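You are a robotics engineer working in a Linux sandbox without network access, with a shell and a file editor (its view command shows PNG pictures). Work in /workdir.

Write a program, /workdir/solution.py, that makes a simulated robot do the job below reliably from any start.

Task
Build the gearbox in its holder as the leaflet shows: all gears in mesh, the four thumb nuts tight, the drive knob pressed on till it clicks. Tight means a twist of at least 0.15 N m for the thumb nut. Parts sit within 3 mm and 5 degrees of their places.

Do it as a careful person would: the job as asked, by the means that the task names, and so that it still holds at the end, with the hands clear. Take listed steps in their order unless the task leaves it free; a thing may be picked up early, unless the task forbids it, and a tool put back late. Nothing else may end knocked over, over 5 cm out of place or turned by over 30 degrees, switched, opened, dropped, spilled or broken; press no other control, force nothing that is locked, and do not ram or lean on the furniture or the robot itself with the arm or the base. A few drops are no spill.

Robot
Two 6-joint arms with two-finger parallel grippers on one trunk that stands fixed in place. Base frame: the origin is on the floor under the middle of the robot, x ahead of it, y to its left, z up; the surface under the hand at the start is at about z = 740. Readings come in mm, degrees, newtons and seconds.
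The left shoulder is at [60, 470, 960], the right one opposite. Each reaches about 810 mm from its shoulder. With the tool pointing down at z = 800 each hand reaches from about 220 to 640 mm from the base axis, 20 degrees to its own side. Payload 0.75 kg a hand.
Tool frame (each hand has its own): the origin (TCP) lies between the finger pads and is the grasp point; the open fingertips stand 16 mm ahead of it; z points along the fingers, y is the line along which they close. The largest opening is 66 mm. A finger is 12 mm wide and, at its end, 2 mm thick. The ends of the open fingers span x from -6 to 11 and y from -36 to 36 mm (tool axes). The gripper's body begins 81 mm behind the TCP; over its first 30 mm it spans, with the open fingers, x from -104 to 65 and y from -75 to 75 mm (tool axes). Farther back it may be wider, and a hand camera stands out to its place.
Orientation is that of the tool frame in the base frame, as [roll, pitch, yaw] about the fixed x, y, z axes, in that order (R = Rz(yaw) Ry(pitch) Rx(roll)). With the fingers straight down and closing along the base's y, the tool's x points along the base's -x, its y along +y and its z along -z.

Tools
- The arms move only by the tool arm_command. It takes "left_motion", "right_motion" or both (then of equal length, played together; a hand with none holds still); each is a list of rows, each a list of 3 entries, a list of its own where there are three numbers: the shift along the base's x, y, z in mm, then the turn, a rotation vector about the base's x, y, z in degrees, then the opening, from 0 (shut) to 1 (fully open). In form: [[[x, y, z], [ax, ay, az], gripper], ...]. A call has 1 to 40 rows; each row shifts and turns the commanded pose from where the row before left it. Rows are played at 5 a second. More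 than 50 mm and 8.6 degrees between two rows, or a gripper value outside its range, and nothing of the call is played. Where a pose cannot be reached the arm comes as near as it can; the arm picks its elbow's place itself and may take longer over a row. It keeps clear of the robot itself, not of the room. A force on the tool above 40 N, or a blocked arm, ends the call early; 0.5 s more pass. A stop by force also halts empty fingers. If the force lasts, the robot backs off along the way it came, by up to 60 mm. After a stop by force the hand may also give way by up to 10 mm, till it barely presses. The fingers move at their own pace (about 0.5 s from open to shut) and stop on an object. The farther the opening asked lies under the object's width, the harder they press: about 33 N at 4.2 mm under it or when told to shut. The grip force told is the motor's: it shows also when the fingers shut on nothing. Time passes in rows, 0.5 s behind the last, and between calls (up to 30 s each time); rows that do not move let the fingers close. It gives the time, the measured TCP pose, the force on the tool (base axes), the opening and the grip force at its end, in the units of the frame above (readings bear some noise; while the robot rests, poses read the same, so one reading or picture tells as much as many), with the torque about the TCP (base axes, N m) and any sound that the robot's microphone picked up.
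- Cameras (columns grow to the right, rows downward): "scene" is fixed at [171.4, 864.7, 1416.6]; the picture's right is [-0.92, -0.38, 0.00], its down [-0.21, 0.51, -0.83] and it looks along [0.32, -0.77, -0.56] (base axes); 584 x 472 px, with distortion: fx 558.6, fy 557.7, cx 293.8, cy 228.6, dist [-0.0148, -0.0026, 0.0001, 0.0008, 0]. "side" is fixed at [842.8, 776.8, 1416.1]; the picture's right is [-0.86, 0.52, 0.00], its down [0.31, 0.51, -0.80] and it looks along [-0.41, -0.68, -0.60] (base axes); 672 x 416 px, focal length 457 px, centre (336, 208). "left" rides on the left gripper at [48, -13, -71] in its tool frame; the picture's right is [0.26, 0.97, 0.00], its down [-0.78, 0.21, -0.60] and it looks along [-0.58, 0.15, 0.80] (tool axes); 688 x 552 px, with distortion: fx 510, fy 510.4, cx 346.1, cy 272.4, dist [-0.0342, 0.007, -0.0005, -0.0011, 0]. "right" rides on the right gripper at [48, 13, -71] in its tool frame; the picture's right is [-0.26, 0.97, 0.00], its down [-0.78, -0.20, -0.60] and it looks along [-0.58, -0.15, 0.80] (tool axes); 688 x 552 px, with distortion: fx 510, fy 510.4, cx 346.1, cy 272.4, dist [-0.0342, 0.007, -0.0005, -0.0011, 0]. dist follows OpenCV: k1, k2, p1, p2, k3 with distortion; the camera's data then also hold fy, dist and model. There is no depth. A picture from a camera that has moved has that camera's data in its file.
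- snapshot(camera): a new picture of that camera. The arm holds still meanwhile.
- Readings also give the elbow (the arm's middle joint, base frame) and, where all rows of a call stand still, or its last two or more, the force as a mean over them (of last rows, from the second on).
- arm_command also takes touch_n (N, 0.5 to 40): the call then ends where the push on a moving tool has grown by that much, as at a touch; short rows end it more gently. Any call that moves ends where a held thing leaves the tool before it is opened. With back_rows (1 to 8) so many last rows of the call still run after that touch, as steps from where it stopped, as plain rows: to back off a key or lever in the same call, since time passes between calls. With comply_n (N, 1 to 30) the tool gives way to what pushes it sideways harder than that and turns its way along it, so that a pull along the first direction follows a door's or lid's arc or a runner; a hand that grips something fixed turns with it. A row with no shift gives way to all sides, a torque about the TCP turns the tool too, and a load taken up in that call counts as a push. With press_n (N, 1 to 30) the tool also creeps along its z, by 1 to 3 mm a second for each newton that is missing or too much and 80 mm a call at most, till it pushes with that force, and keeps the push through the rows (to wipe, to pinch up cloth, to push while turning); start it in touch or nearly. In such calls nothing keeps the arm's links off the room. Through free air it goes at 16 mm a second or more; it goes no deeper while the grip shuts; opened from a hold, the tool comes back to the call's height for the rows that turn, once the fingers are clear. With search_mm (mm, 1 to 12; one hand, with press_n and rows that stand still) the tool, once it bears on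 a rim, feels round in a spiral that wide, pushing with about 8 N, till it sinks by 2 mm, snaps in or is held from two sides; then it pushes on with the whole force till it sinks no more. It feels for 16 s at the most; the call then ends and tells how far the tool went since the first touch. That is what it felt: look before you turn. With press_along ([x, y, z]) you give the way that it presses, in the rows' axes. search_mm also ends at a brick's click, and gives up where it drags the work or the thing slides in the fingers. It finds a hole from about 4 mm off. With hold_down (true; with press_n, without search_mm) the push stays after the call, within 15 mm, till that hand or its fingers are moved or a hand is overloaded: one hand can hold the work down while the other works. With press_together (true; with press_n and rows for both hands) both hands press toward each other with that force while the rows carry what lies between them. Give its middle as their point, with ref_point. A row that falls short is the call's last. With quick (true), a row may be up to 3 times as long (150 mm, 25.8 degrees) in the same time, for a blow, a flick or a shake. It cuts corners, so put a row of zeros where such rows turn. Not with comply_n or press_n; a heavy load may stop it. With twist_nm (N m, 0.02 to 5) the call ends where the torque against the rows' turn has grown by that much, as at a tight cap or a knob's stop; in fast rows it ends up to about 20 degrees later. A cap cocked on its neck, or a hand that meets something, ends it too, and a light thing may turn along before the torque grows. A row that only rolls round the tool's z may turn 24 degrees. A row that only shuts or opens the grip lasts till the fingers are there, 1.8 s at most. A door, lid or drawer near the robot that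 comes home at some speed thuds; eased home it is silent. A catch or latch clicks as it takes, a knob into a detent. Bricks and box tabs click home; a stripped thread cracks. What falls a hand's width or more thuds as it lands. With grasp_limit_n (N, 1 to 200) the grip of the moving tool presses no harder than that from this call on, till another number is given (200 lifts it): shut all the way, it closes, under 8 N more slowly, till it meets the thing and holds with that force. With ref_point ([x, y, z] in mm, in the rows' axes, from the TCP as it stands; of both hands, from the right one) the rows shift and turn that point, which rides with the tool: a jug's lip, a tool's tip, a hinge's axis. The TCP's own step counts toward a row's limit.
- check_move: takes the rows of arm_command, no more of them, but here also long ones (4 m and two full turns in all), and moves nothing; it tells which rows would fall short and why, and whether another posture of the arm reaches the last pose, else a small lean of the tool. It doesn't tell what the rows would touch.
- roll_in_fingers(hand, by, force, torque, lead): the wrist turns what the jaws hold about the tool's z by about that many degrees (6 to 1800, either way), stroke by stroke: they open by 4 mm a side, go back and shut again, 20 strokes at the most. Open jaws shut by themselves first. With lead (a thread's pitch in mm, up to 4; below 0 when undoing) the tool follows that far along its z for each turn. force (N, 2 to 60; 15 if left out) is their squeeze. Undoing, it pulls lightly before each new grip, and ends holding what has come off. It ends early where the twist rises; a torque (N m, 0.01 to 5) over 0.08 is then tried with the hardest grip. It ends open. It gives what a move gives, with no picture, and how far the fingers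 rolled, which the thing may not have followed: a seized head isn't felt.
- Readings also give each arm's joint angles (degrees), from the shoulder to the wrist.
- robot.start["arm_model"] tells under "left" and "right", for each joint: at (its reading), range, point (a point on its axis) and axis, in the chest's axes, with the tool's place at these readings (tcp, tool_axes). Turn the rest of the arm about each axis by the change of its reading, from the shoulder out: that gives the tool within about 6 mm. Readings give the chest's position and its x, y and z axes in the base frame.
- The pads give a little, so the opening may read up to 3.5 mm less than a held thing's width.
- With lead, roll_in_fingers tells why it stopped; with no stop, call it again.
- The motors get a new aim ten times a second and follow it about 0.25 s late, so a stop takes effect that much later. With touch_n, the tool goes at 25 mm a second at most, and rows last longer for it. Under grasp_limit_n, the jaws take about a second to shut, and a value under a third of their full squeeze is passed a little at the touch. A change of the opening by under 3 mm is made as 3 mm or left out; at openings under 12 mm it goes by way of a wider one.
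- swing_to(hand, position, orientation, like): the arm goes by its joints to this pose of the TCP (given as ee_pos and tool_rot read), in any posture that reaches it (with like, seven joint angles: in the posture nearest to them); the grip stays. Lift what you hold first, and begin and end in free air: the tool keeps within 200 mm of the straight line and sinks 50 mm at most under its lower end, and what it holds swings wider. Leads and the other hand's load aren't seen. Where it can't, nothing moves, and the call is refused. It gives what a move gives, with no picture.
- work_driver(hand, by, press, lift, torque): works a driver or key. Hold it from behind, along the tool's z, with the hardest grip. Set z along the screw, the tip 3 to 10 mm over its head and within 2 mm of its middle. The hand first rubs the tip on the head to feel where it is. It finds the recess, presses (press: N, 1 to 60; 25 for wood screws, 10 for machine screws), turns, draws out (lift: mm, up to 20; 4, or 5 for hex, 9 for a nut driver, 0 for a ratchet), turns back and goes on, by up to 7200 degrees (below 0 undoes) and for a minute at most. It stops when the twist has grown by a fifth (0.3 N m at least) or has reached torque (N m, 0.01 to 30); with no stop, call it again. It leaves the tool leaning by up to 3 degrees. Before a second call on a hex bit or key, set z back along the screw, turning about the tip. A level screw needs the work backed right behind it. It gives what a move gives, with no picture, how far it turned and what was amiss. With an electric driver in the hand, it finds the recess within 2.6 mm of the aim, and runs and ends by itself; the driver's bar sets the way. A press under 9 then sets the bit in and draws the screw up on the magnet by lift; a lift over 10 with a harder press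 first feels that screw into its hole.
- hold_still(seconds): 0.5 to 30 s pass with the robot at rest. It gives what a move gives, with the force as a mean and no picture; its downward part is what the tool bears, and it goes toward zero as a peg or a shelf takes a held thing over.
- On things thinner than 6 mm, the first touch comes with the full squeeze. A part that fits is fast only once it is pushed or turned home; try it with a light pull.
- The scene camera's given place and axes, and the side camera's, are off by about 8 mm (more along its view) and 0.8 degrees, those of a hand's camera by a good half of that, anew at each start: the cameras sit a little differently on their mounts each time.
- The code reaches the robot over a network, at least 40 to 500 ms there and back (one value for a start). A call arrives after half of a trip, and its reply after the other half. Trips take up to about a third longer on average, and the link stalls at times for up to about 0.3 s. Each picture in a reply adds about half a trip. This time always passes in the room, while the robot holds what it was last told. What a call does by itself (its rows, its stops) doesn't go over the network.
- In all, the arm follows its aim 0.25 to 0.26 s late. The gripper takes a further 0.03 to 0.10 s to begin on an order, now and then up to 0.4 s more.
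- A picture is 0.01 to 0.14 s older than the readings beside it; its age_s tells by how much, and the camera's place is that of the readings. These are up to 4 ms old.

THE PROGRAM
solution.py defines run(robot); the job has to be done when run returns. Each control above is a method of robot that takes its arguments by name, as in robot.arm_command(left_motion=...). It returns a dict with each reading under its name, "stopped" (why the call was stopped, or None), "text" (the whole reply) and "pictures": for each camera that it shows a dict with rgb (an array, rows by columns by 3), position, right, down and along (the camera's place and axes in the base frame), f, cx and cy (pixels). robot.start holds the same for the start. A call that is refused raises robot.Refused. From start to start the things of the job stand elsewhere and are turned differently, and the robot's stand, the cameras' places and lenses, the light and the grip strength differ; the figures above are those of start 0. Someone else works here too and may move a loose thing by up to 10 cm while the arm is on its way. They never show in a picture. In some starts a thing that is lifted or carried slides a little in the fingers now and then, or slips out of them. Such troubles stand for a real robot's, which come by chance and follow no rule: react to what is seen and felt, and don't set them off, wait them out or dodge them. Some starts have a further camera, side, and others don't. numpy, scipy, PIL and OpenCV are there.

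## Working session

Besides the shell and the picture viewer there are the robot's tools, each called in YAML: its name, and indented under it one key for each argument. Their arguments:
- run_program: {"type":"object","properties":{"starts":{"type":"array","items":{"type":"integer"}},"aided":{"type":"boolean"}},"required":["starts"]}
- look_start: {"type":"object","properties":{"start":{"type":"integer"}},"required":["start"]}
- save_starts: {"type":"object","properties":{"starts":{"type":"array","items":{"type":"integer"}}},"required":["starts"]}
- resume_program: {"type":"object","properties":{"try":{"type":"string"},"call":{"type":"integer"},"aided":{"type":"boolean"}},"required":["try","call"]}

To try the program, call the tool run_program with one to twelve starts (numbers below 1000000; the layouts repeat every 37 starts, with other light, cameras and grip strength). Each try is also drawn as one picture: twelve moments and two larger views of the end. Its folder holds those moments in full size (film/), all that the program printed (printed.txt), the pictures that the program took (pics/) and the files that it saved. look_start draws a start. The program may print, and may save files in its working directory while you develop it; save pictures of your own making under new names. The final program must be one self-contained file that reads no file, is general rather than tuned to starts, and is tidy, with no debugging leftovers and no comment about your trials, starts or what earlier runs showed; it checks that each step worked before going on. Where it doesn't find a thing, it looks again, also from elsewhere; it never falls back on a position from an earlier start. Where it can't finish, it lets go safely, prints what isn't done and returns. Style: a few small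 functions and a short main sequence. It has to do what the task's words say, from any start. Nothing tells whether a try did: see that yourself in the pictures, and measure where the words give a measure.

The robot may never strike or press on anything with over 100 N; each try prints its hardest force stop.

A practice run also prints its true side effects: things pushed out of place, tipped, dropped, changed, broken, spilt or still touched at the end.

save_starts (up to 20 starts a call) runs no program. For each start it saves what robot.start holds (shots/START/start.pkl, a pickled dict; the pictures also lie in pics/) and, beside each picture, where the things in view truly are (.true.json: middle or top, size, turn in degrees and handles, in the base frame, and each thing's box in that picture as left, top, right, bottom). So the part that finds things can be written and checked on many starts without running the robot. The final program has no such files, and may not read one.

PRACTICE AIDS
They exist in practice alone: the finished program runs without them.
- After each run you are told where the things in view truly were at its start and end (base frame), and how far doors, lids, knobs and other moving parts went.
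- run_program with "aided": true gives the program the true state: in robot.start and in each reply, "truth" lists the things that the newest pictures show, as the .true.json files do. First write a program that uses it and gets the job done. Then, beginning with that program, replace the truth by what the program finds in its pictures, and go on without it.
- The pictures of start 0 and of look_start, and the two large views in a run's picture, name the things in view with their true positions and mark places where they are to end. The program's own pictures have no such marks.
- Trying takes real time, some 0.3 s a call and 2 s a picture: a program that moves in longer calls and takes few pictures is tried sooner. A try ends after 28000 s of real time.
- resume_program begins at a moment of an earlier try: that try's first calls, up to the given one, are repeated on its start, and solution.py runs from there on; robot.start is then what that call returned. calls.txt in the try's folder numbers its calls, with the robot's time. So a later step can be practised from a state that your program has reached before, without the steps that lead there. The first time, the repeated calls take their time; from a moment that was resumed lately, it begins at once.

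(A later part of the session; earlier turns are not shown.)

run_program:
  starts: [0,1,3,8,9,10,11,13,15,16,17,31]

```text
start 0: the program ran to its end; ended at 2205 s after 1234 calls; force stops 0; side effects: none; picture: runs/024_start0/film.png
truly, at the start (base frame, mm): output carrier middle [517.0, 428.0, 763.0], turned 114.0 degrees; middle carrier middle [524.0, 273.0, 764.0], turned 29.0 degrees; sun gear middle [545.0, -71.0, 766.0], turned -147.0 degrees; ring gear middle [414.0, 352.0, 755.0], turned -90.0 degrees; planet gear middle [535.0, -428.0, 750.0], turned -25.0 degrees; planet gear middle [599.0, -173.0, 750.0], turned -41.0 degrees; planet gear middle [352.0, 66.0, 750.0], turned 163.0 degrees; ring gear middle [653.0, 385.0, 755.0], turned 166.0 degrees; planet gear middle [505.0, -281.0, 750.0], turned 76.0 degrees; planet gear middle [406.0, 45.0, 750.0], turned -159.0 degrees; planet gear middle [353.0, -17.0, 750.0], turned 97.0 degrees; gearbox cover middle [647.0, -388.0, 753.0], turned -33.0 degrees; ball bearing middle [343.0, -316.0, 759.0], turned -95.0 degrees; thumb nut middle [432.0, 127.0, 747.0], turned -91.0 degrees; thumb nut middle [406.0, 271.0, 747.0], turned 74.0 degrees; thumb nut middle [427.0, -81.0, 747.0], turned -84.0 degrees
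truly, at the end (base frame, mm): output carrier middle [530.0, 50.0, 769.0], turned 105.0 degrees; middle carrier middle [530.0, 51.0, 797.0], turned -31.0 degrees; sun gear middle [530.0, 51.0, 829.0], turned -125.0 degrees; ring gear middle [530.0, 51.0, 800.0], turned 0.0 degrees; planet gear middle [541.0, 30.0, 813.0], turned 62.0 degrees; planet gear middle [543.0, 71.0, 813.0], turned 32.0 degrees; planet gear middle [507.0, 45.0, 783.0], turned 151.0 degrees; ring gear middle [530.0, 50.0, 770.0], turned 180.0 degrees; planet gear middle [506.0, 51.0, 813.0], turned 92.0 degrees; planet gear middle [547.0, 34.0, 783.0], turned -150.0 degrees; planet gear middle [536.0, 74.0, 783.0], turned 120.0 degrees; gearbox cover middle [530.0, 51.0, 828.0], turned 0.0 degrees; ball bearing middle [530.0, 50.0, 838.0], turned -121.0 degrees; thumb nut middle [494.0, 15.0, 838.0], turned -67.0 degrees; thumb nut middle [495.0, 86.0, 838.0], turned 93.0 degrees; thumb nut middle [566.0, 85.0, 838.0], turned -76.0 degrees
sun gear: it lies badly in the fingers
The gearbox is built.
== end 1 setbacks; drive knob 1

start 1: the program ran to its end; ended at 1885 s after 1141 calls; force stops 0; side effects: none; picture: runs/024_start1/film.png
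truly, at the start (base frame, mm): output carrier middle [440.0, 319.0, 763.0], turned -68.0 degrees; middle carrier middle [399.0, 193.0, 764.0], turned 41.0 degrees; sun gear middle [317.0, 359.0, 766.0], turned -74.0 degrees; ring gear middle [395.0, 488.0, 755.0], turned 133.0 degrees; planet gear middle [301.0, -91.0, 750.0], turned 61.0 degrees; planet gear middle [346.0, -219.0, 750.0], turned 153.0 degrees; planet gear middle [291.0, 86.0, 750.0], turned 110.0 degrees; ring gear middle [597.0, 301.0, 755.0], turned 167.0 degrees; planet gear middle [523.0, -114.0, 750.0], turned -68.0 degrees; planet gear middle [525.0, -301.0, 750.0], turned 118.0 degrees; planet gear middle [324.0, -405.0, 750.0], turned 65.0 degrees; gearbox cover middle [608.0, -82.0, 753.0], turned 81.0 degrees; ball bearing middle [374.0, -283.0, 759.0], turned -79.0 degrees; thumb nut middle [328.0, 284.0, 747.0], turned 123.0 degrees; thumb nut middle [357.0, -3.0, 747.0], turned 25.0 degrees; thumb nut middle [487.0, 164.0, 747.0], turned 175.0 degrees
truly, at the end (base frame, mm): output carrier middle [480.0, 50.0, 769.0], turned -146.0 degrees; middle carrier middle [480.0, 50.0, 797.0], turned -13.0 degrees; sun gear middle [479.0, 50.0, 829.0], turned -80.0 degrees; ring gear middle [480.0, 50.0, 770.0], turned 90.0 degrees; planet gear middle [493.0, 30.0, 783.0], turned 51.0 degrees; planet gear middle [485.0, 73.0, 813.0], turned -158.0 degrees; planet gear middle [491.0, 72.0, 783.0], turned 171.0 degrees; ring gear middle [480.0, 50.0, 800.0], turned 180.0 degrees; planet gear middle [456.0, 49.0, 783.0], turned -39.0 degrees; planet gear middle [497.0, 34.0, 813.0], turned 115.0 degrees; planet gear middle [457.0, 43.0, 813.0], turned 145.0 degrees; gearbox cover middle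 [480.0, 50.0, 828.0], turned 90.0 degrees; ball bearing middle [480.0, 50.0, 838.0], turned -90.0 degrees; thumb nut middle [445.0, 86.0, 838.0], turned 172.0 degrees; thumb nut middle [444.0, 15.0, 838.0], turned 49.0 degrees; thumb nut middle [515.0, 85.0, 838.0], turned -175.0 degrees
The gearbox is built.
== end 0 setbacks; drive knob 1

start 3: the program ran to its end; ended at 1130 s after 671 calls; force stops 0; side effects: none; picture: runs/024_start3/film.png
truly, at the start (base frame, mm): output carrier middle [518.0, 229.0, 763.0], turned 8.0 degrees; middle carrier middle [399.0, 180.0, 764.0], turned 98.0 degrees; sun gear middle [332.0, 419.0, 766.0], turned 154.0 degrees; ring gear middle [316.0, 334.0, 755.0], turned -8.0 degrees; planet gear middle [449.0, -106.0, 750.0], turned -125.0 degrees; planet gear middle [363.0, 64.0, 750.0], turned 155.0 degrees; planet gear middle [351.0, -164.0, 750.0], turned 90.0 degrees; ring gear middle [444.0, 349.0, 755.0], turned 175.0 degrees; planet gear middle [484.0, -353.0, 750.0], turned -179.0 degrees; planet gear middle [270.0, 197.0, 750.0], turned 108.0 degrees; planet gear middle [349.0, -419.0, 750.0], turned -80.0 degrees; gearbox cover middle [664.0, -238.0, 753.0], turned 36.0 degrees; ball bearing middle [329.0, -267.0, 759.0], turned -76.0 degrees; thumb nut middle [519.0, 296.0, 747.0], turned 4.0 degrees; thumb nut middle [557.0, -100.0, 747.0], turned -73.0 degrees; thumb nut middle [634.0, 37.0, 747.0], turned -9.0 degrees
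truly, at the end (base frame, mm): output carrier middle [485.0, 46.0, 773.0], turned -56.0 degrees; middle carrier middle [482.0, 47.0, 801.0], turned 65.0 degrees; sun gear middle [481.0, 49.0, 833.0], turned 125.0 degrees; ring gear middle [484.0, 46.0, 774.0], turned 64.0 degrees; planet gear middle [485.0, 22.0, 789.0], turned -147.0 degrees; planet gear middle [503.0, 60.0, 789.0], turned 153.0 degrees; planet gear middle [501.0, 61.0, 818.0], turned 35.0 degrees; ring gear middle [482.0, 48.0, 804.0], turned 154.0 degrees; planet gear middle [459.0, 58.0, 815.0], turned 152.0 degrees; planet gear middle [462.0, 57.0, 786.0], turned 94.0 degrees; planet gear middle [483.0, 24.0, 818.0], turned -59.0 degrees; gearbox cover middle [480.0, 48.0, 832.0], turned 64.0 degrees; ball bearing middle [470.0, 49.0, 852.0], turned -99.0 degrees; thumb nut middle [519.0, 296.0, 747.0], turned 4.0 degrees; thumb nut middle [557.0, -100.0, 747.0], turned -73.0 degrees; thumb nut middle [317.0, -97.0, 747.0], turned -48.0 degrees
ball bearing: it is not in the fingers
Not done: no ball bearing can be found.
== end 4 setbacks; cover 1

start 8: the program ran to its end; ended at 2277 s after 1147 calls; force stops 0; side effects: none; picture: runs/024_start8/film.png
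truly, at the start (base frame, mm): output carrier middle [406.0, 291.0, 763.0], turned 9.0 degrees; middle carrier middle [493.0, 232.0, 764.0], turned -13.0 degrees; sun gear middle [575.0, 294.0, 766.0], turned 83.0 degrees; ring gear middle [434.0, 512.0, 755.0], turned -136.0 degrees; planet gear middle [635.0, -156.0, 750.0], turned -11.0 degrees; planet gear middle [336.0, 34.0, 750.0], turned 106.0 degrees; planet gear middle [417.0, 185.0, 750.0], turned -1.0 degrees; ring gear middle [574.0, 427.0, 755.0], turned 147.0 degrees; planet gear middle [645.0, 168.0, 750.0], turned -94.0 degrees; planet gear middle [367.0, -104.0, 750.0], turned 49.0 degrees; planet gear middle [413.0, 72.0, 750.0], turned -85.0 degrees; gearbox cover middle [481.0, -93.0, 753.0], turned 159.0 degrees; ball bearing middle [387.0, -258.0, 759.0], turned -116.0 degrees; thumb nut middle [386.0, 383.0, 747.0], turned -102.0 degrees; thumb nut middle [416.0, -3.0, 747.0], turned 102.0 degrees; thumb nut middle [317.0, 150.0, 747.0], turned -159.0 degrees
truly, at the end (base frame, mm): output carrier middle [530.0, 101.0, 769.0], turned -14.0 degrees; middle carrier middle [530.0, 101.0, 797.0], turned -24.0 degrees; sun gear middle [529.0, 101.0, 829.0], turned 54.0 degrees; ring gear middle [530.0, 100.0, 800.0], turned -180.0 degrees; planet gear middle [544.0, 82.0, 813.0], turned 19.0 degrees; planet gear middle [507.0, 94.0, 783.0], turned 88.0 degrees; planet gear middle [535.0, 124.0, 783.0], turned 27.0 degrees; ring gear middle [530.0, 101.0, 770.0], turned -180.0 degrees; planet gear middle [506.0, 98.0, 813.0], turned -100.0 degrees; planet gear middle [539.0, 123.0, 814.0], turned 76.0 degrees; planet gear middle [547.0, 84.0, 783.0], turned -92.0 degrees; gearbox cover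 middle [530.0, 100.0, 828.0], turned -180.0 degrees; ball bearing middle [529.0, 101.0, 838.0], turned -60.0 degrees; thumb nut middle [565.0, 65.0, 838.0], turned -79.0 degrees; thumb nut middle [494.0, 65.0, 838.0], turned 130.0 degrees; thumb nut middle [565.0, 136.0, 838.0], turned -99.0 degrees
planet gear: it is not in the fingers
The gearbox is built.
== end 1 setbacks; drive knob 1

start 9: the program ran to its end; ended at 2053 s after 1213 calls; force stops 0; side effects: none; picture: runs/024_start9/film.png
truly, at the start (base frame, mm): output carrier middle [438.0, 229.0, 763.0], turned -84.0 degrees; middle carrier middle [336.0, 55.0, 764.0], turned -80.0 degrees; sun gear middle [539.0, 162.0, 766.0], turned 38.0 degrees; ring gear middle [388.0, 368.0, 755.0], turned 137.0 degrees; planet gear middle [327.0, -429.0, 750.0], turned 155.0 degrees; planet gear middle [621.0, -228.0, 750.0], turned -101.0 degrees; planet gear middle [371.0, -223.0, 750.0], turned 175.0 degrees; ring gear middle [569.0, 267.0, 755.0], turned -92.0 degrees; planet gear middle [422.0, 11.0, 750.0], turned 150.0 degrees; planet gear middle [424.0, -208.0, 750.0], turned 59.0 degrees; planet gear middle [396.0, -55.0, 750.0], turned 90.0 degrees; gearbox cover middle [521.0, -189.0, 753.0], turned -108.0 degrees; ball bearing middle [440.0, -310.0, 759.0], turned -71.0 degrees; thumb nut middle [456.0, -84.0, 747.0], turned 135.0 degrees; thumb nut middle [317.0, -37.0, 747.0], turned 101.0 degrees; thumb nut middle [332.0, 267.0, 747.0], turned -180.0 degrees
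truly, at the end (base frame, mm): output carrier middle [530.0, 0.0, 769.0], turned -152.0 degrees; middle carrier middle [529.0, 0.0, 797.0], turned -159.0 degrees; sun gear middle [529.0, 0.0, 829.0], turned 55.0 degrees; ring gear middle [530.0, 0.0, 800.0], turned 180.0 degrees; planet gear middle [541.0, -21.0, 783.0], turned -85.0 degrees; planet gear middle [544.0, 18.0, 813.0], turned -133.0 degrees; ring gear middle [530.0, 0.0, 770.0], turned 0.0 degrees; planet gear middle [506.0, 1.0, 783.0], turned -177.0 degrees; planet gear middle [506.0, 4.0, 813.0], turned 106.0 degrees; planet gear middle [542.0, 20.0, 783.0], turned 124.0 degrees; gearbox cover middle [530.0, 0.0, 828.0], turned -91.0 degrees; ball bearing middle [529.0, -1.0, 838.0], turned -28.0 degrees; thumb nut middle [494.0, -35.0, 838.0], turned 145.0 degrees; thumb nut middle [565.0, -36.0, 838.0], turned 114.0 degrees; thumb nut middle [495.0, 36.0, 838.0], turned 113.0 degrees; thumb nut middle [566.0, 35.0, 838.0], turned 17.0 degrees
ring gear: the left arm stopped in row 5 (left hand): the held thing left the tool; the commanded pose is now the measured one
Trying again: it is not in the fingers
thumb nut: it is not in the fingers
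The gearbox is built.
== end 2 setbacks; drive knob 1

start 10: the program ran to its end; ended at 2383 s after 1220 calls; force stops 0; side effects: none; picture: runs/024_start10/film.png
truly, at the start (base frame, mm): output carrier middle [402.0, 231.0, 763.0], turned 97.0 degrees; middle carrier middle [489.0, 211.0, 764.0], turned -108.0 degrees; sun gear middle [298.0, 288.0, 766.0], turned -96.0 degrees; ring gear middle [392.0, 378.0, 755.0], turned 31.0 degrees; planet gear middle [690.0, -216.0, 750.0], turned 171.0 degrees; planet gear middle [435.0, -393.0, 750.0], turned 154.0 degrees; planet gear middle [414.0, 59.0, 750.0], turned 166.0 degrees; ring gear middle [539.0, 451.0, 755.0], turned -48.0 degrees; planet gear middle [597.0, 270.0, 750.0], turned 16.0 degrees; planet gear middle [358.0, 85.0, 750.0], turned 46.0 degrees; planet gear middle [346.0, -166.0, 750.0], turned 33.0 degrees; gearbox cover middle [541.0, -98.0, 753.0], turned 56.0 degrees; ball bearing middle [359.0, -275.0, 759.0], turned -105.0 degrees; thumb nut middle [383.0, -116.0, 747.0], turned 110.0 degrees; thumb nut middle [393.0, -26.0, 747.0], turned 172.0 degrees; thumb nut middle [393.0, -195.0, 747.0], turned -14.0 degrees
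truly, at the end (base frame, mm): output carrier middle [530.0, 100.0, 769.0], turned 87.0 degrees; middle carrier middle [530.0, 100.0, 797.0], turned -158.0 degrees; sun gear middle [530.0, 100.0, 829.0], turned -118.0 degrees; ring gear middle [530.0, 100.0, 800.0], turned 89.0 degrees; planet gear middle [539.0, 78.0, 813.0], turned -137.0 degrees; planet gear middle [506.0, 103.0, 813.0], turned -17.0 degrees; planet gear middle [506.0, 101.0, 783.0], turned 122.0 degrees; ring gear middle [530.0, 100.0, 770.0], turned -91.0 degrees; planet gear middle [543.0, 120.0, 783.0], turned 32.0 degrees; planet gear middle [541.0, 79.0, 783.0], turned 33.0 degrees; planet gear middle [544.0, 119.0, 813.0], turned 102.0 degrees; gearbox cover middle [530.0, 100.0, 828.0], turned 89.0 degrees; ball bearing middle [530.0, 100.0, 838.0], turned -38.0 degrees; thumb nut middle [566.0, 135.0, 838.0], turned 158.0 degrees; thumb nut middle [494.0, 65.0, 838.0], turned -170.0 degrees; thumb nut middle [495.0, 136.0, 838.0], turned 97.0 degrees
The gearbox is built.
== end 2 setbacks; drive knob 1

start 11: the program ran to its end; ended at 2000 s after 1036 calls; force stops 0; side effects: none; picture: runs/024_start11/film.png
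truly, at the start (base frame, mm): output carrier middle [409.0, 68.0, 763.0], turned 19.0 degrees; middle carrier middle [453.0, 345.0, 764.0], turned -73.0 degrees; sun gear middle [406.0, -153.0, 766.0], turned -62.0 degrees; ring gear middle [423.0, 239.0, 755.0], turned -84.0 degrees; planet gear middle [295.0, -79.0, 750.0], turned -164.0 degrees; planet gear middle [266.0, -261.0, 750.0], turned 21.0 degrees; planet gear middle [339.0, 12.0, 750.0], turned -11.0 degrees; ring gear middle [567.0, 102.0, 755.0], turned -28.0 degrees; planet gear middle [568.0, -165.0, 750.0], turned -168.0 degrees; planet gear middle [471.0, -483.0, 750.0], turned -29.0 degrees; planet gear middle [345.0, -204.0, 750.0], turned -26.0 degrees; gearbox cover middle [588.0, -332.0, 753.0], turned 107.0 degrees; ball bearing middle [305.0, -354.0, 759.0], turned -51.0 degrees; thumb nut middle [264.0, -21.0, 747.0], turned -76.0 degrees; thumb nut middle [355.0, 158.0, 747.0], turned 113.0 degrees; thumb nut middle [621.0, -106.0, 747.0], turned -8.0 degrees
truly, at the end (base frame, mm): output carrier middle [480.0, -51.0, 769.0], turned -17.0 degrees; middle carrier middle [480.0, -50.0, 797.0], turned -36.0 degrees; sun gear middle [480.0, -51.0, 829.0], turned -53.0 degrees; ring gear middle [480.0, -50.0, 800.0], turned -90.0 degrees; planet gear middle [494.0, -31.0, 813.0], turned -167.0 degrees; planet gear middle [490.0, -72.0, 813.0], turned 72.0 degrees; planet gear middle [487.0, -28.0, 783.0], turned 4.0 degrees; ring gear middle [480.0, -50.0, 770.0], turned -90.0 degrees; planet gear middle [496.0, -68.0, 783.0], turned 152.0 degrees; planet gear middle [456.0, -48.0, 813.0], turned 11.0 degrees; planet gear middle [457.0, -56.0, 783.0], turned 2.0 degrees; gearbox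 cover middle [480.0, -50.0, 828.0], turned -180.0 degrees; ball bearing middle [480.0, -51.0, 838.0], turned 30.0 degrees; thumb nut middle [444.0, -86.0, 838.0], turned 7.0 degrees; thumb nut middle [515.0, -86.0, 838.0], turned 104.0 degrees; thumb nut middle [515.0, -15.0, 838.0], turned -18.0 degrees
The gearbox is built.
== end 0 setbacks; drive knob 1

start 13: the program ran to its end; ended at 2143 s after 1240 calls; force stops 0; side effects: none; picture: runs/024_start13/film.png
truly, at the start (base frame, mm): output carrier middle [433.0, 63.0, 763.0], turned -1.0 degrees; middle carrier middle [397.0, 408.0, 764.0], turned -178.0 degrees; sun gear middle [511.0, 424.0, 766.0], turned 90.0 degrees; ring gear middle [327.0, 501.0, 755.0], turned -95.0 degrees; planet gear middle [342.0, -22.0, 750.0], turned 32.0 degrees; planet gear middle [451.0, -19.0, 750.0], turned 162.0 degrees; planet gear middle [508.0, -114.0, 750.0], turned 99.0 degrees; ring gear middle [667.0, 446.0, 755.0], turned -81.0 degrees; planet gear middle [495.0, 249.0, 750.0], turned -164.0 degrees; planet gear middle [345.0, 98.0, 750.0], turned -100.0 degrees; planet gear middle [696.0, 123.0, 750.0], turned -63.0 degrees; gearbox cover middle [550.0, -7.0, 753.0], turned 41.0 degrees; ball bearing middle [419.0, -162.0, 759.0], turned -110.0 degrees; thumb nut middle [405.0, 183.0, 747.0], turned -48.0 degrees; thumb nut middle [436.0, 273.0, 747.0], turned 117.0 degrees; thumb nut middle [630.0, 325.0, 747.0], turned 147.0 degrees
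truly, at the end (base frame, mm): output carrier middle [531.0, 150.0, 769.0], turned -31.0 degrees; middle carrier middle [530.0, 150.0, 797.0], turned 86.0 degrees; sun gear middle [531.0, 150.0, 829.0], turned 74.0 degrees; ring gear middle [530.0, 150.0, 800.0], turned -90.0 degrees; planet gear middle [543.0, 171.0, 783.0], turned 152.0 degrees; planet gear middle [541.0, 128.0, 813.0], turned 157.0 degrees; planet gear middle [544.0, 170.0, 813.0], turned -140.0 degrees; ring gear middle [530.0, 150.0, 770.0], turned -90.0 degrees; planet gear middle [542.0, 129.0, 783.0], turned -178.0 degrees; planet gear middle [506.0, 151.0, 783.0], turned -149.0 degrees; planet gear middle [507.0, 152.0, 813.0], turned -83.0 degrees; gearbox cover middle [530.0, 150.0, 828.0], turned 90.0 degrees; ball bearing middle [531.0, 149.0, 838.0], turned -30.0 degrees; thumb nut middle [495.0, 115.0, 838.0], turned 22.0 degrees; thumb nut middle [495.0, 185.0, 838.0], turned -169.0 degrees; thumb nut middle [566.0, 185.0, 838.0], turned 148.0 degrees
ball bearing: it lies badly in the fingers
ball bearing: it lies badly in the fingers
drive knob: it does not go in
The gearbox is built.
== end 4 setbacks; drive knob 1

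start 15: the program ran to its end; ended at 405 s after 229 calls; force stops 0; side effects: none; picture: runs/024_start15/film.png
truly, at the start (base frame, mm): output carrier middle [567.0, 156.0, 763.0], turned -6.0 degrees; middle carrier middle [629.0, 2.0, 764.0], turned -7.0 degrees; sun gear middle [566.0, 237.0, 766.0], turned -153.0 degrees; ring gear middle [405.0, 233.0, 755.0], turned -119.0 degrees; planet gear middle [554.0, -114.0, 750.0], turned -27.0 degrees; planet gear middle [351.0, -245.0, 750.0], turned -52.0 degrees; planet gear middle [320.0, 52.0, 750.0], turned 166.0 degrees; ring gear middle [582.0, 358.0, 755.0], turned 51.0 degrees; planet gear middle [539.0, -320.0, 750.0], turned 110.0 degrees; planet gear middle [421.0, -309.0, 750.0], turned 174.0 degrees; planet gear middle [343.0, -294.0, 750.0], turned -7.0 degrees; gearbox cover middle [490.0, -224.0, 753.0], turned -106.0 degrees; ball bearing middle [349.0, -350.0, 759.0], turned -90.0 degrees; thumb nut middle [481.0, -110.0, 747.0], turned 54.0 degrees; thumb nut middle [372.0, -65.0, 747.0], turned -6.0 degrees; thumb nut middle [378.0, 44.0, 747.0], turned -55.0 degrees
truly, at the end (base frame, mm): output carrier middle [530.0, 0.0, 769.0], turned -31.0 degrees; middle carrier middle [629.0, 2.0, 764.0], turned -7.0 degrees; sun gear middle [566.0, 237.0, 766.0], turned -153.0 degrees; ring gear middle [405.0, 233.0, 755.0], turned -119.0 degrees; planet gear middle [507.0, 0.0, 783.0], turned 3.0 degrees; planet gear middle [351.0, -245.0, 750.0], turned -52.0 degrees; planet gear middle [543.0, 20.0, 783.0], turned -117.0 degrees; ring gear middle [530.0, 0.0, 770.0], turned 90.0 degrees; planet gear middle [542.0, -21.0, 783.0], turned 149.0 degrees; planet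 gear middle [421.0, -309.0, 750.0], turned 174.0 degrees; planet gear middle [343.0, -294.0, 750.0], turned -7.0 degrees; gearbox cover middle [490.0, -224.0, 753.0], turned -106.0 degrees; ball bearing middle [349.0, -350.0, 759.0], turned -90.0 degrees; thumb nut middle [481.0, -110.0, 747.0], turned 54.0 degrees; thumb nut middle [372.0, -65.0, 747.0], turned -6.0 degrees; thumb nut middle [378.0, 44.0, 747.0], turned -55.0 degrees
Not done: no way was found to take the middle carrier to its place.
== end 0 setbacks; planet gear 3

start 16: the program ran to its end; ended at 2121 s after 1217 calls; force stops 0; side effects: none; picture: runs/024_start16/film.png
truly, at the start (base frame, mm): output carrier middle [399.0, 215.0, 763.0], turned -65.0 degrees; middle carrier middle [644.0, 242.0, 764.0], turned -175.0 degrees; sun gear middle [367.0, 86.0, 766.0], turned -148.0 degrees; ring gear middle [477.0, 338.0, 755.0], turned -91.0 degrees; planet gear middle [398.0, -50.0, 750.0], turned 143.0 degrees; planet gear middle [343.0, -149.0, 750.0], turned -52.0 degrees; planet gear middle [321.0, -298.0, 750.0], turned 88.0 degrees; ring gear middle [599.0, 410.0, 755.0], turned -41.0 degrees; planet gear middle [527.0, 265.0, 750.0], turned -179.0 degrees; planet gear middle [317.0, 227.0, 750.0], turned -171.0 degrees; planet gear middle [599.0, -265.0, 750.0], turned 150.0 degrees; gearbox cover middle [582.0, -61.0, 753.0], turned 30.0 degrees; ball bearing middle [389.0, -246.0, 759.0], turned -72.0 degrees; thumb nut middle [502.0, 184.0, 747.0], turned -27.0 degrees; thumb nut middle [328.0, 36.0, 747.0], turned 95.0 degrees; thumb nut middle [642.0, 86.0, 747.0], turned 140.0 degrees
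truly, at the end (base frame, mm): output carrier middle [530.0, 100.0, 769.0], turned -12.0 degrees; middle carrier middle [531.0, 100.0, 797.0], turned 105.0 degrees; sun gear middle [531.0, 100.0, 829.0], turned -146.0 degrees; ring gear middle [530.0, 100.0, 800.0], turned -90.0 degrees; planet gear middle [535.0, 124.0, 783.0], turned 173.0 degrees; planet gear middle [548.0, 83.0, 813.0], turned -33.0 degrees; planet gear middle [537.0, 123.0, 813.0], turned 150.0 degrees; ring gear middle [530.0, 100.0, 770.0], turned -1.0 degrees; planet gear middle [508.0, 93.0, 783.0], turned 141.0 degrees; planet gear middle [548.0, 84.0, 783.0], turned 171.0 degrees; planet gear middle [508.0, 94.0, 813.0], turned -123.0 degrees; gearbox cover middle [530.0, 100.0, 828.0], turned 90.0 degrees; ball bearing middle [531.0, 100.0, 838.0], turned -30.0 degrees; thumb nut middle [495.0, 136.0, 838.0], turned 85.0 degrees; thumb nut middle [566.0, 135.0, 838.0], turned 128.0 degrees; thumb nut middle [494.0, 65.0, 838.0], turned -162.0 degrees
output carrier: it is not where it was
planet gear: it lies badly in the fingers
The gearbox is built.
== end 3 setbacks; drive knob 1

start 17: the program ran to its end; ended at 886 s after 458 calls; force stops 0; side effects: none; picture: runs/024_start17/film.png
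truly, at the start (base frame, mm): output carrier middle [361.0, 321.0, 763.0], turned -90.0 degrees; middle carrier middle [507.0, 332.0, 764.0], turned 22.0 degrees; sun gear middle [472.0, 37.0, 766.0], turned -149.0 degrees; ring gear middle [388.0, 419.0, 755.0], turned -171.0 degrees; planet gear middle [385.0, 82.0, 750.0], turned -103.0 degrees; planet gear middle [298.0, 68.0, 750.0], turned -2.0 degrees; planet gear middle [277.0, 163.0, 750.0], turned 126.0 degrees; ring gear middle [545.0, 534.0, 755.0], turned 171.0 degrees; planet gear middle [600.0, 113.0, 750.0], turned 77.0 degrees; planet gear middle [453.0, -271.0, 750.0], turned 63.0 degrees; planet gear middle [513.0, -256.0, 750.0], turned -11.0 degrees; gearbox cover middle [577.0, -2.0, 753.0], turned 43.0 degrees; ball bearing middle [299.0, -239.0, 759.0], turned -85.0 degrees; thumb nut middle [329.0, 183.0, 747.0], turned 74.0 degrees; thumb nut middle [381.0, 157.0, 747.0], turned 109.0 degrees; thumb nut middle [448.0, -28.0, 747.0], turned -67.0 degrees
truly, at the end (base frame, mm): output carrier middle [481.0, 149.0, 769.0], turned -165.0 degrees; middle carrier middle [478.0, 156.0, 803.0], turned -13.0 degrees; sun gear middle [472.0, 37.0, 766.0], turned -149.0 degrees; ring gear middle [388.0, 419.0, 755.0], turned -171.0 degrees; planet gear middle [487.0, 126.0, 783.0], turned -151.0 degrees; planet gear middle [498.0, 166.0, 783.0], turned 89.0 degrees; planet gear middle [457.0, 155.0, 783.0], turned 91.0 degrees; ring gear middle [481.0, 149.0, 770.0], turned 180.0 degrees; planet gear middle [356.0, -26.0, 750.0], turned 61.0 degrees; planet gear middle [453.0, -271.0, 750.0], turned 63.0 degrees; planet gear middle [513.0, -256.0, 750.0], turned -11.0 degrees; gearbox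 cover middle [577.0, -2.0, 753.0], turned 43.0 degrees; ball bearing middle [299.0, -239.0, 759.0], turned -85.0 degrees; thumb nut middle [329.0, 183.0, 747.0], turned 74.0 degrees; thumb nut middle [381.0, 157.0, 747.0], turned 109.0 degrees; thumb nut middle [448.0, -28.0, 747.0], turned -67.0 degrees
planet gear: it is not in the fingers
Not done: no middle carrier can be found.
== end 2 setbacks; planet gear 3

start 31: the program ran to its end; ended at 2261 s after 1145 calls; force stops 0; side effects: none; picture: runs/024_start31/film.png
truly, at the start (base frame, mm): output carrier middle [466.0, 256.0, 763.0], turned -97.0 degrees; middle carrier middle [557.0, 273.0, 764.0], turned -176.0 degrees; sun gear middle [660.0, 188.0, 766.0], turned 109.0 degrees; ring gear middle [447.0, 483.0, 755.0], turned 20.0 degrees; planet gear middle [636.0, -213.0, 750.0], turned -132.0 degrees; planet gear middle [363.0, 116.0, 750.0], turned -178.0 degrees; planet gear middle [654.0, 50.0, 750.0], turned 66.0 degrees; ring gear middle [574.0, 381.0, 755.0], turned -87.0 degrees; planet gear middle [366.0, 44.0, 750.0], turned -52.0 degrees; planet gear middle [456.0, -67.0, 750.0], turned -38.0 degrees; planet gear middle [323.0, -89.0, 750.0], turned -99.0 degrees; gearbox cover middle [565.0, -48.0, 753.0], turned -177.0 degrees; ball bearing middle [502.0, -215.0, 759.0], turned -84.0 degrees; thumb nut middle [479.0, 351.0, 747.0], turned 137.0 degrees; thumb nut middle [417.0, 57.0, 747.0], turned 33.0 degrees; thumb nut middle [363.0, 270.0, 747.0], turned -18.0 degrees
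truly, at the end (base frame, mm): output carrier middle [530.0, 100.0, 769.0], turned -148.0 degrees; middle carrier middle [530.0, 101.0, 797.0], turned 98.0 degrees; sun gear middle [530.0, 101.0, 829.0], turned 92.0 degrees; ring gear middle [530.0, 100.0, 800.0], turned 90.0 degrees; planet gear middle [507.0, 97.0, 813.0], turned -46.0 degrees; planet gear middle [542.0, 80.0, 783.0], turned -154.0 degrees; planet gear middle [545.0, 82.0, 813.0], turned -16.0 degrees; ring gear middle [530.0, 100.0, 770.0], turned -90.0 degrees; planet gear middle [506.0, 100.0, 783.0], turned -64.0 degrees; planet gear middle [539.0, 123.0, 813.0], turned -17.0 degrees; planet gear middle [541.0, 121.0, 783.0], turned -65.0 degrees; gearbox cover middle [530.0, 101.0, 828.0], turned 180.0 degrees; ball bearing middle [530.0, 100.0, 838.0], turned -30.0 degrees; thumb nut middle [565.0, 65.0, 838.0], turned 66.0 degrees; thumb nut middle [494.0, 65.0, 838.0], turned 41.0 degrees; thumb nut middle [495.0, 136.0, 838.0], turned 53.0 degrees
The gearbox is built.
== end 0 setbacks; drive knob 1
```

View /workdir/runs/024_start1/film.png

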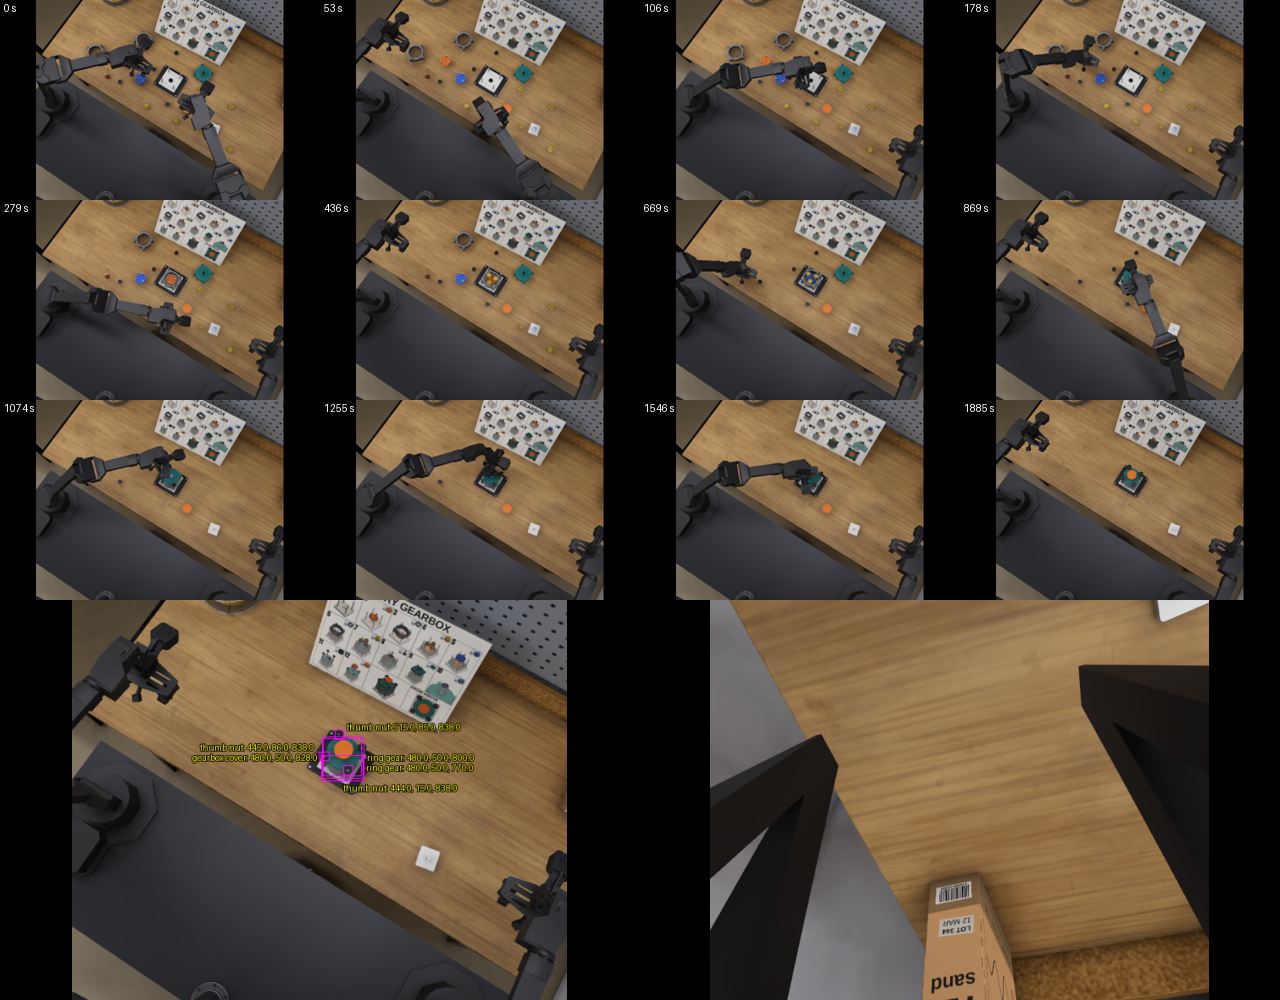

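```bash
cd /workdir; ls runs/024_start3; for s in 3 17; do echo "--- $s"; grep -n -E '^(==|Not done|[a-z ]+: |missing|Trying)|stuck|heard|!!' runs/024_start$s/log.txt | cut -c1-220; done
```

```text
calls.txt
film
film.png
log.pkl
log.txt
marks.pkl
pics
printed.txt
solution.py
--- 3
90:== survey: call 93 t 174 cpu 39 real 380
146:== output carrier 1: call 146 t 283 cpu 64 real 553
190:== ring gear 1: call 183 t 343 cpu 68 real 627
223:== planet gear 1: call 209 t 385 cpu 76 real 695
254:== planet gear 2: call 233 t 427 cpu 81 real 785
288:== planet gear 3: call 261 t 474 cpu 85 real 854
324:== middle carrier 1: call 289 t 518 cpu 87 real 937
361:== ring gear 2: call 319 t 564 cpu 91 real 1053
395:== planet gear 4: call 346 t 616 cpu 95 real 1206
428:== planet gear 5: call 371 t 658 cpu 97 real 1319
482:== planet gear 6: call 418 t 758 cpu 105 real 1608
524:== sun gear 1: call 451 t 813 cpu 108 real 1714
561:== cover 1: call 480 t 862 cpu 110 real 1794
589:== not seated
590:== setback 1: call 501 t 894 cpu 112 real 1843
600:ball bearing: it is not in the fingers
601:== setback 2: call 509 t 912 cpu 113 real 1862
606:== not seated
607:== setback 3: call 512 t 915 cpu 114 real 1873
762:== not seated
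763:== setback 4: call 669 t 1125 cpu 121 real 2276
764:Not done: no ball bearing can be found.
766:== end 4 setbacks; cover 1
--- 17
95:missing 17
115:== survey: call 116 t 236 cpu 43 real 449
161:== output carrier 1: call 157 t 324 cpu 52 real 557
208:== ring gear 1: call 197 t 397 cpu 56 real 634
237:== planet gear 1: call 219 t 446 cpu 66 real 707
246:planet gear: it is not in the fingers
247:== setback 1: call 225 t 464 cpu 73 real 743
280:== planet gear 2: call 251 t 513 cpu 81 real 833
311:== planet gear 3: call 275 t 562 cpu 88 real 911
348:  stuck at 11.3
497:== not seated
498:== setback 2: call 456 t 880 cpu 100 real 1635
499:Not done: no middle carrier can be found.
501:== end 2 setbacks; planet gear 3
```

```bash
cd /workdir; sed -n 524,640p runs/024_start3/log.txt | cut -c1-200
```

```text
== sun gear 1: call 451 t 813 cpu 108 real 1714
   move [ 0.22  0.09 -0.22  0.07  0.1   0.01] [ 1. -1.  1. -0.  1.  1.] [ 0.72 -1.3   0.68] F 1.4
   move [-0.06 -0.23  0.94  0.21 -0.26 -0.2 ] [ 1.  1. -1. -0.  1.  1.] [-2.76  0.42 -2.44] F -0.2
  [pic 91 call 455 t 823]
  see cover [-0.68  0.26  0.13  0.04  0.06  0.05] share 0.92 seen 0.98
  grip right merit -7.2 lean 30 swing -24 [ 666.44 -251.58  738.78]
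   move [-0.02  0.22  0.14  0.14  0.61 -0.02] [ 1.  1. -0. -1. -1.  1.] [-1.97  1.12 -1.24] F 3.4
   move [ 0.08  0.07  0.24 -0.27 -0.28  0.65] [-0.  1. -0. -1. -1.  1.] [-0.78  1.3  -1.46] F 2.3
   line [-0.13 -1.18] [ 0.2  -0.2  -0.44] h 8.7 F 2.3
  at pick [-2.4   2.1  -2.69 -0.29 -0.24 -0.37] F 2.4
   move [ 0.17 -0.35  0.62  0.32 -0.62 -0.11] [-0. -1. -0.  1.  1. -1.] [-0.51 -0.95  0.94] F -4.7
  [pic 92 call 461 t 832]
  in hand [1.51 0.09 0.27 0.2  0.01 5.98] share 0.87 5 width 29.9
   move [ 0.11 -0.43  0.89 -0.43 -0.63  0.36] [ 1.  1. -1.  1.  0. -1.] [-0.78 -0.05  0.43] F 0.4
  [pic 93 call 464 t 838]
  in hand [-0.    0.02 -0.   -0.04  0.02 -0.04] share 0.90 0 width 29.9
  casing [ 0.  0. -0.  0.  0.  0.] share 0.00 0
  core [-0. -0. -0.  0.  0.  0.] [  -1.04    0.2    47.4    -0.     -0.   -177.54] share 0.00 0
   move [ 0.12  0.27 -0.29  0.03  0.3  -0.02] [-0. -0.  1. -0. -1.  0.] [-0.85  0.52 -1.37] F 0.0
   line [-0.12 -0.51] [-0.1   0.1  -0.06] h 8.6 F 0.0
   sink 7.6 [ 0.94  0.44 42.8  -0.41 -0.58  0.07] F 0.2 
   sink 6.0 [ 0.82  1.38 34.94  0.03 -0.27  0.08] F -1.1 
   move [-0.14  0.07 -0.19 -0.    0.4   0.24] [ 0.  0.  0. -0. -1.  0.] [-0.51 -0.23  0.17] F 3.2
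   line [-0.69  0.35] [-0.12  0.23 -0.21] h 7.1 F 3.2
   line [0.13 0.11] [-0.12 -0.13  0.19] h 7.0 F -0.4
   sink 6.0 [-0.5  -0.18 22.89 -0.05 -0.04 -0.13] F -0.1 
   sink 2.7 [ 0.13 -0.5  22.41 -0.12 -0.19 -0.18] F 3.6 
   spiral 1.6 [-0.69  0.56 16.82  0.12  0.26 -0.23] F 2.5
   sink 4.5 [-0.49  0.71 13.51 -0.08  0.16  0.04] F 2.0 g
   sink 4.5 [ 0.26  0.44 10.41 -0.15  0.1   0.09] F 2.0 g
   sink 4.5 [ 0.14 -0.09  6.3  -0.12  0.18  0.16] F 2.9 g
   sink 4.5 [ 0.49  0.06  1.41 -0.27 -0.04  0.24] F 3.2 g
   move [ 0.01  0.48 -1.22  0.06  0.77  0.06] [ 0.  1. -1.  1.  1. -1.] [ 1.41 -0.36  1.46] F -1.2
  [pic 94 call 480 t 862]
  see cover [ 0.21  0.16  0.02  0.11  0.15 -0.09] share 0.87 seen 0.90
  casing [ 0.14 -0.03  0.05  0.25 -0.03 -0.13] share 0.74 860
  core [ 0.34 -0.75  0.    0.01  0.    0.  ] [  -1.41    0.94   47.4     0.01   -0.02 -177.53] share 0.86 50
== cover 1: call 480 t 862 cpu 110 real 1794
   move [ 0.29  0.18  0.2  -0.05 -0.41  0.22] [-1. -1.  1.  0. -1.  1.] [-0.46 -1.21 -1.56] F -2.5
  [pic 95 call 482 t 867]
  see ball bearing [-0.33 -0.28 -0.2   0.    0.   -2.23] share 0.92 seen 1.00
  grip right merit -9.3 lean 30 swing -41 [ 331.08 -274.58  755.72]
   move [ 0.08 -0.03 -0.23  0.25  0.33 -0.01] [ 1.  1. -1. -1.  1.  1.] [ 1.41 -0.7   0.44] F 3.1
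   move [-0.1  -0.06 -0.07 -0.84  0.15  0.85] [ 0.  1. -0. -1. -0.  1.] [ 2.25 -0.59  0.08] F 3.8
   line [ 0.84 -1.29] [ 0.04 -0.32 -0.12] h 5.9 F 3.8
   line [-0.64  0.51] [-0.1   0.08 -0.17] h 6.9 F -1.4
  at pick [-0.64  0.54  1.06 -0.26 -0.2  -0.  ] F 3.0
   move [ 0.2   0.1  -0.09 -0.41  0.18  0.64] [-0. -1. -0.  1.  1. -1.] [ 0.78 -0.24 -0.29] F -5.9
  [pic 96 call 489 t 878]
  in hand [ 0.06  0.01 -0.01  0.4  -0.09 -0.04] share 0.96 0 width 20.5
   move [ 0.03 -0.24  0.14  0.17 -0.04 -0.37] [ 1.  1. -1.  1.  1. -1.] [ 0.86 -0.85  1.73] F -0.9
  [pic 97 call 492 t 883]
  in hand [-0.22  0.03 -0.04 -0.    0.09 -0.08] share 0.96 0 width 20.4
  casing [-0.03 -0.2   0.06  0.02 -0.   -0.1 ] share 0.79 144
  core [-0.14 -0.09  0.01  0.01 -0.    0.01] [  -1.28    1.03   47.41   -0.01   -0.01 -177.53] share 0.89 37
   move [ 0.03  1.31  0.69 -0.19 -0.71  0.12] [-0. -0.  1.  0. -1. -0.] [-1.28  0.15 -1.38] F -0.6
   line [-0.14 -0.19] [ 0.17 -0.3  -0.04] h 8.8 F -0.6
   sink 7.8 [ 0.82  0.11 22.23  0.04 -0.07  0.04] F 2.9 
   sink 4.5 [ 0.77 -0.1  17.74 -0.04  0.12  0.02] F 0.7 
   sink 2.5 [-0.41 -0.2  12.54 -0.05  0.67  0.  ] F 0.9 
   sink 4.5 [-0.92  0.11  5.26 -0.01  0.34  0.05] F 2.1 g
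   move [ 0.12 -0.24  0.78 -0.03 -0.35  0.09] [ 1.  0. -1.  0.  1.  0.] [-1.58 -1.11 -1.61] F -1.7
  [pic 98 call 501 t 894]
  see ball bearing [-0.03  0.93 -0.32 -0.17 -0.2   1.37] share 0.53 seen 0.68
  see ball bearing [-3.04  0.53  4.11  0.02 -0.15  3.39] share 0.93 seen 0.71
== not seated
== setback 1: call 501 t 894 cpu 112 real 1843
   move [-0.14  0.01 -0.36 -0.09  0.22  0.16] [-1. -1.  1.  0.  1. -1.] [0.87 0.94 1.78] F 1.4
   move [ 0.04 -0.02  0.11 -0.07 -0.11  0.35] [-1.  1. -1.  0.  1. -1.] [-0.01 -0.13 -0.33] F -1.8
  [pic 99 call 505 t 905]
  see ball bearing [ 3.23  1.19 -0.13 -0.   -0.01 -6.05] share 0.94 seen 0.75
  grip left merit -8.2 lean 15 swing 2 [486.3   41.37 837.18]
   move [ 0.08  0.03 -0.29 -0.05  0.19  0.01] [ 1.  1.  1.  0. -1.  0.] [ 0.89 -0.63  1.04] F 2.4
   move [-0.11 -0.27 -0.    0.11  0.1   0.24] [ 0.  0.  1. -0. -1. -0.] [ 0.88 -0.53  2.65] F 2.9
   line [-0.39  0.52] [0.03 0.1  0.07] h 4.4 F 2.9
  at pick [-1.37 -0.82 -0.55  0.1  -0.43  0.03] F 1.1
ball bearing: it is not in the fingers
== setback 2: call 509 t 912 cpu 113 real 1862
   move [ 0.11  0.48  0.1   0.04 -0.24  0.25] [-1. -1. -1. -0.  1. -0.] [ 0.19 -1.13 -5.14] F -2.6
  [pic 100 call 512 t 915]
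  see ball bearing [ 3.15 -5.97  0.27 -0.33 -0.12  3.45] share 0.44 seen 0.76
  see ball bearing [ 2.28 -4.17  4.75  0.24  0.58  0.22] share 0.73 seen 0.82
== not seated
== setback 3: call 512 t 915 cpu 114 real 1873
   move [-0.02  0.17 -0.56 -0.08  0.36 -0.2 ] [ 0.  1. -1.  0.  1.  0.] [ 0.74 -0.01  1.3 ] F -2.8
  [pic 101 call 514 t 918]
  see ball bearing [ 0.   -0.29  0.31  0.02  0.05 -1.16] share 0.73 seen 0.82
  grip left merit -9.1 lean 20 swing 30 [492.47  38.6  838.27]
   move [-0.14 -0.12  0.38 -0.01 -0.41 -0.13] [-1.  1. -0.  1. -1. -1.] [-1.06  1.33 -0.3 ] F 0.0
   move [-0.08 -0.28 -0.23 -0.01  0.4  -0.1 ] [-0.  0.  1.  0. -1. -1.] [1.18 0.75 3.8 ] F 2.8
   line [-0.49 -0.73] [0.17 0.17 0.1 ] h 3.2 F 2.8
  at pick [-0.29 -0.46  0.99  0.37 -0.17 -0.02] F 0.7
   move [ 0.23 -1.24  0.06  0.03 -0.15 -0.01] [-0. -1. -1. -0.  1.  1.] [ 6.24  0.7  11.6 ] F -9.7
  [pic 102 call 520 t 926]
  in hand [-2.91  0.41  2.77 -1.1   2.64 -0.14] share 0.75 7 width 30.3
   move [-0.03 -0.81 -0.04  0.21 -0.14 -0.04] [ 1. -1.  1. -1. -1.  1.] [ 5.16 -0.21  7.74] F -6.4
  [pic 103 call 523 t 930]
  in hand [-0.09 -0.01  0.07 -0.13 -0.02  0.04] share 0.74 7 width 30.2
  casing [ 0.01 -0.02 -0.19 -0.   -0.   -0.04] share 0.18 234
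  core [-0.06 -0.02 -0.03  0.   -0.    0.  ] [  -1.22    1.05   47.37   -0.     -0.   -177.53] share 0.41 17
   line [4.5  0.52] [-0.77 -1.18 -0.02] h 4.5 F -6.4
   line [-0.66 -0.36] [-0.11 -0.01  0.71] h 7.1 F -3.8
   line [ 0.38 -0.28] [ 0.03 -0.41 -0.11] h 6.6 F -3.2
   sink 5.6 [-0.72  1.18 15.45  0.36  0.66  0.12] F -1.7 
   sink 4.5 [ 0.27 -1.42 11.63 -0.3  -0.22  0.03] F 10.9 g
   sink 4.5 [ 0.32 -1.66 11.75 -0.36 -0.28 -0.02] F 8.2 g
   spiral 1.6 [ 0.28 -1.64 11.71 -0.26 -0.25  0.06] F 6.0
   spiral 2.2 [ 0.2  -1.04 10.02  0.07 -0.26  0.12] F 1.3
   sink 4.5 [ 0.61 -1.2   7.95 -0.36 -0.1   0.11] F 2.5 g
   sink 2.9 [ 0.83 -1.18  7.75 -0.34 -0.1   0.12] F 2.8 g
   spiral 2.8 [-0.48 -0.65  5.16  0.08  0.07 -0.05] F 2.3
   move [-0.13 -0.08  0.48  0.18 -0.13 -0.12] [-1.  1. -1. -1.  1.  1.] [-1.33  0.55 -1.75] F -2.1
  [pic 104 call 537 t 957]
  see ball bearing [-2.99 -3.87  0.27 -0.19  0.01 -1.05] share 0.37 seen 0.71
  see ball bearing [-2.99 -3.87  0.27 -0.19  0.01 -1.05] share 0.37 seen 0.71
   move [-0.15  0.03  0.06 -0.09  0.09 -0.13] [-1.  1. -1.  0.  1. -1.] [-1.45  1.15 -0.62] F -2.2
  [pic 105 call 539 t 960]
```

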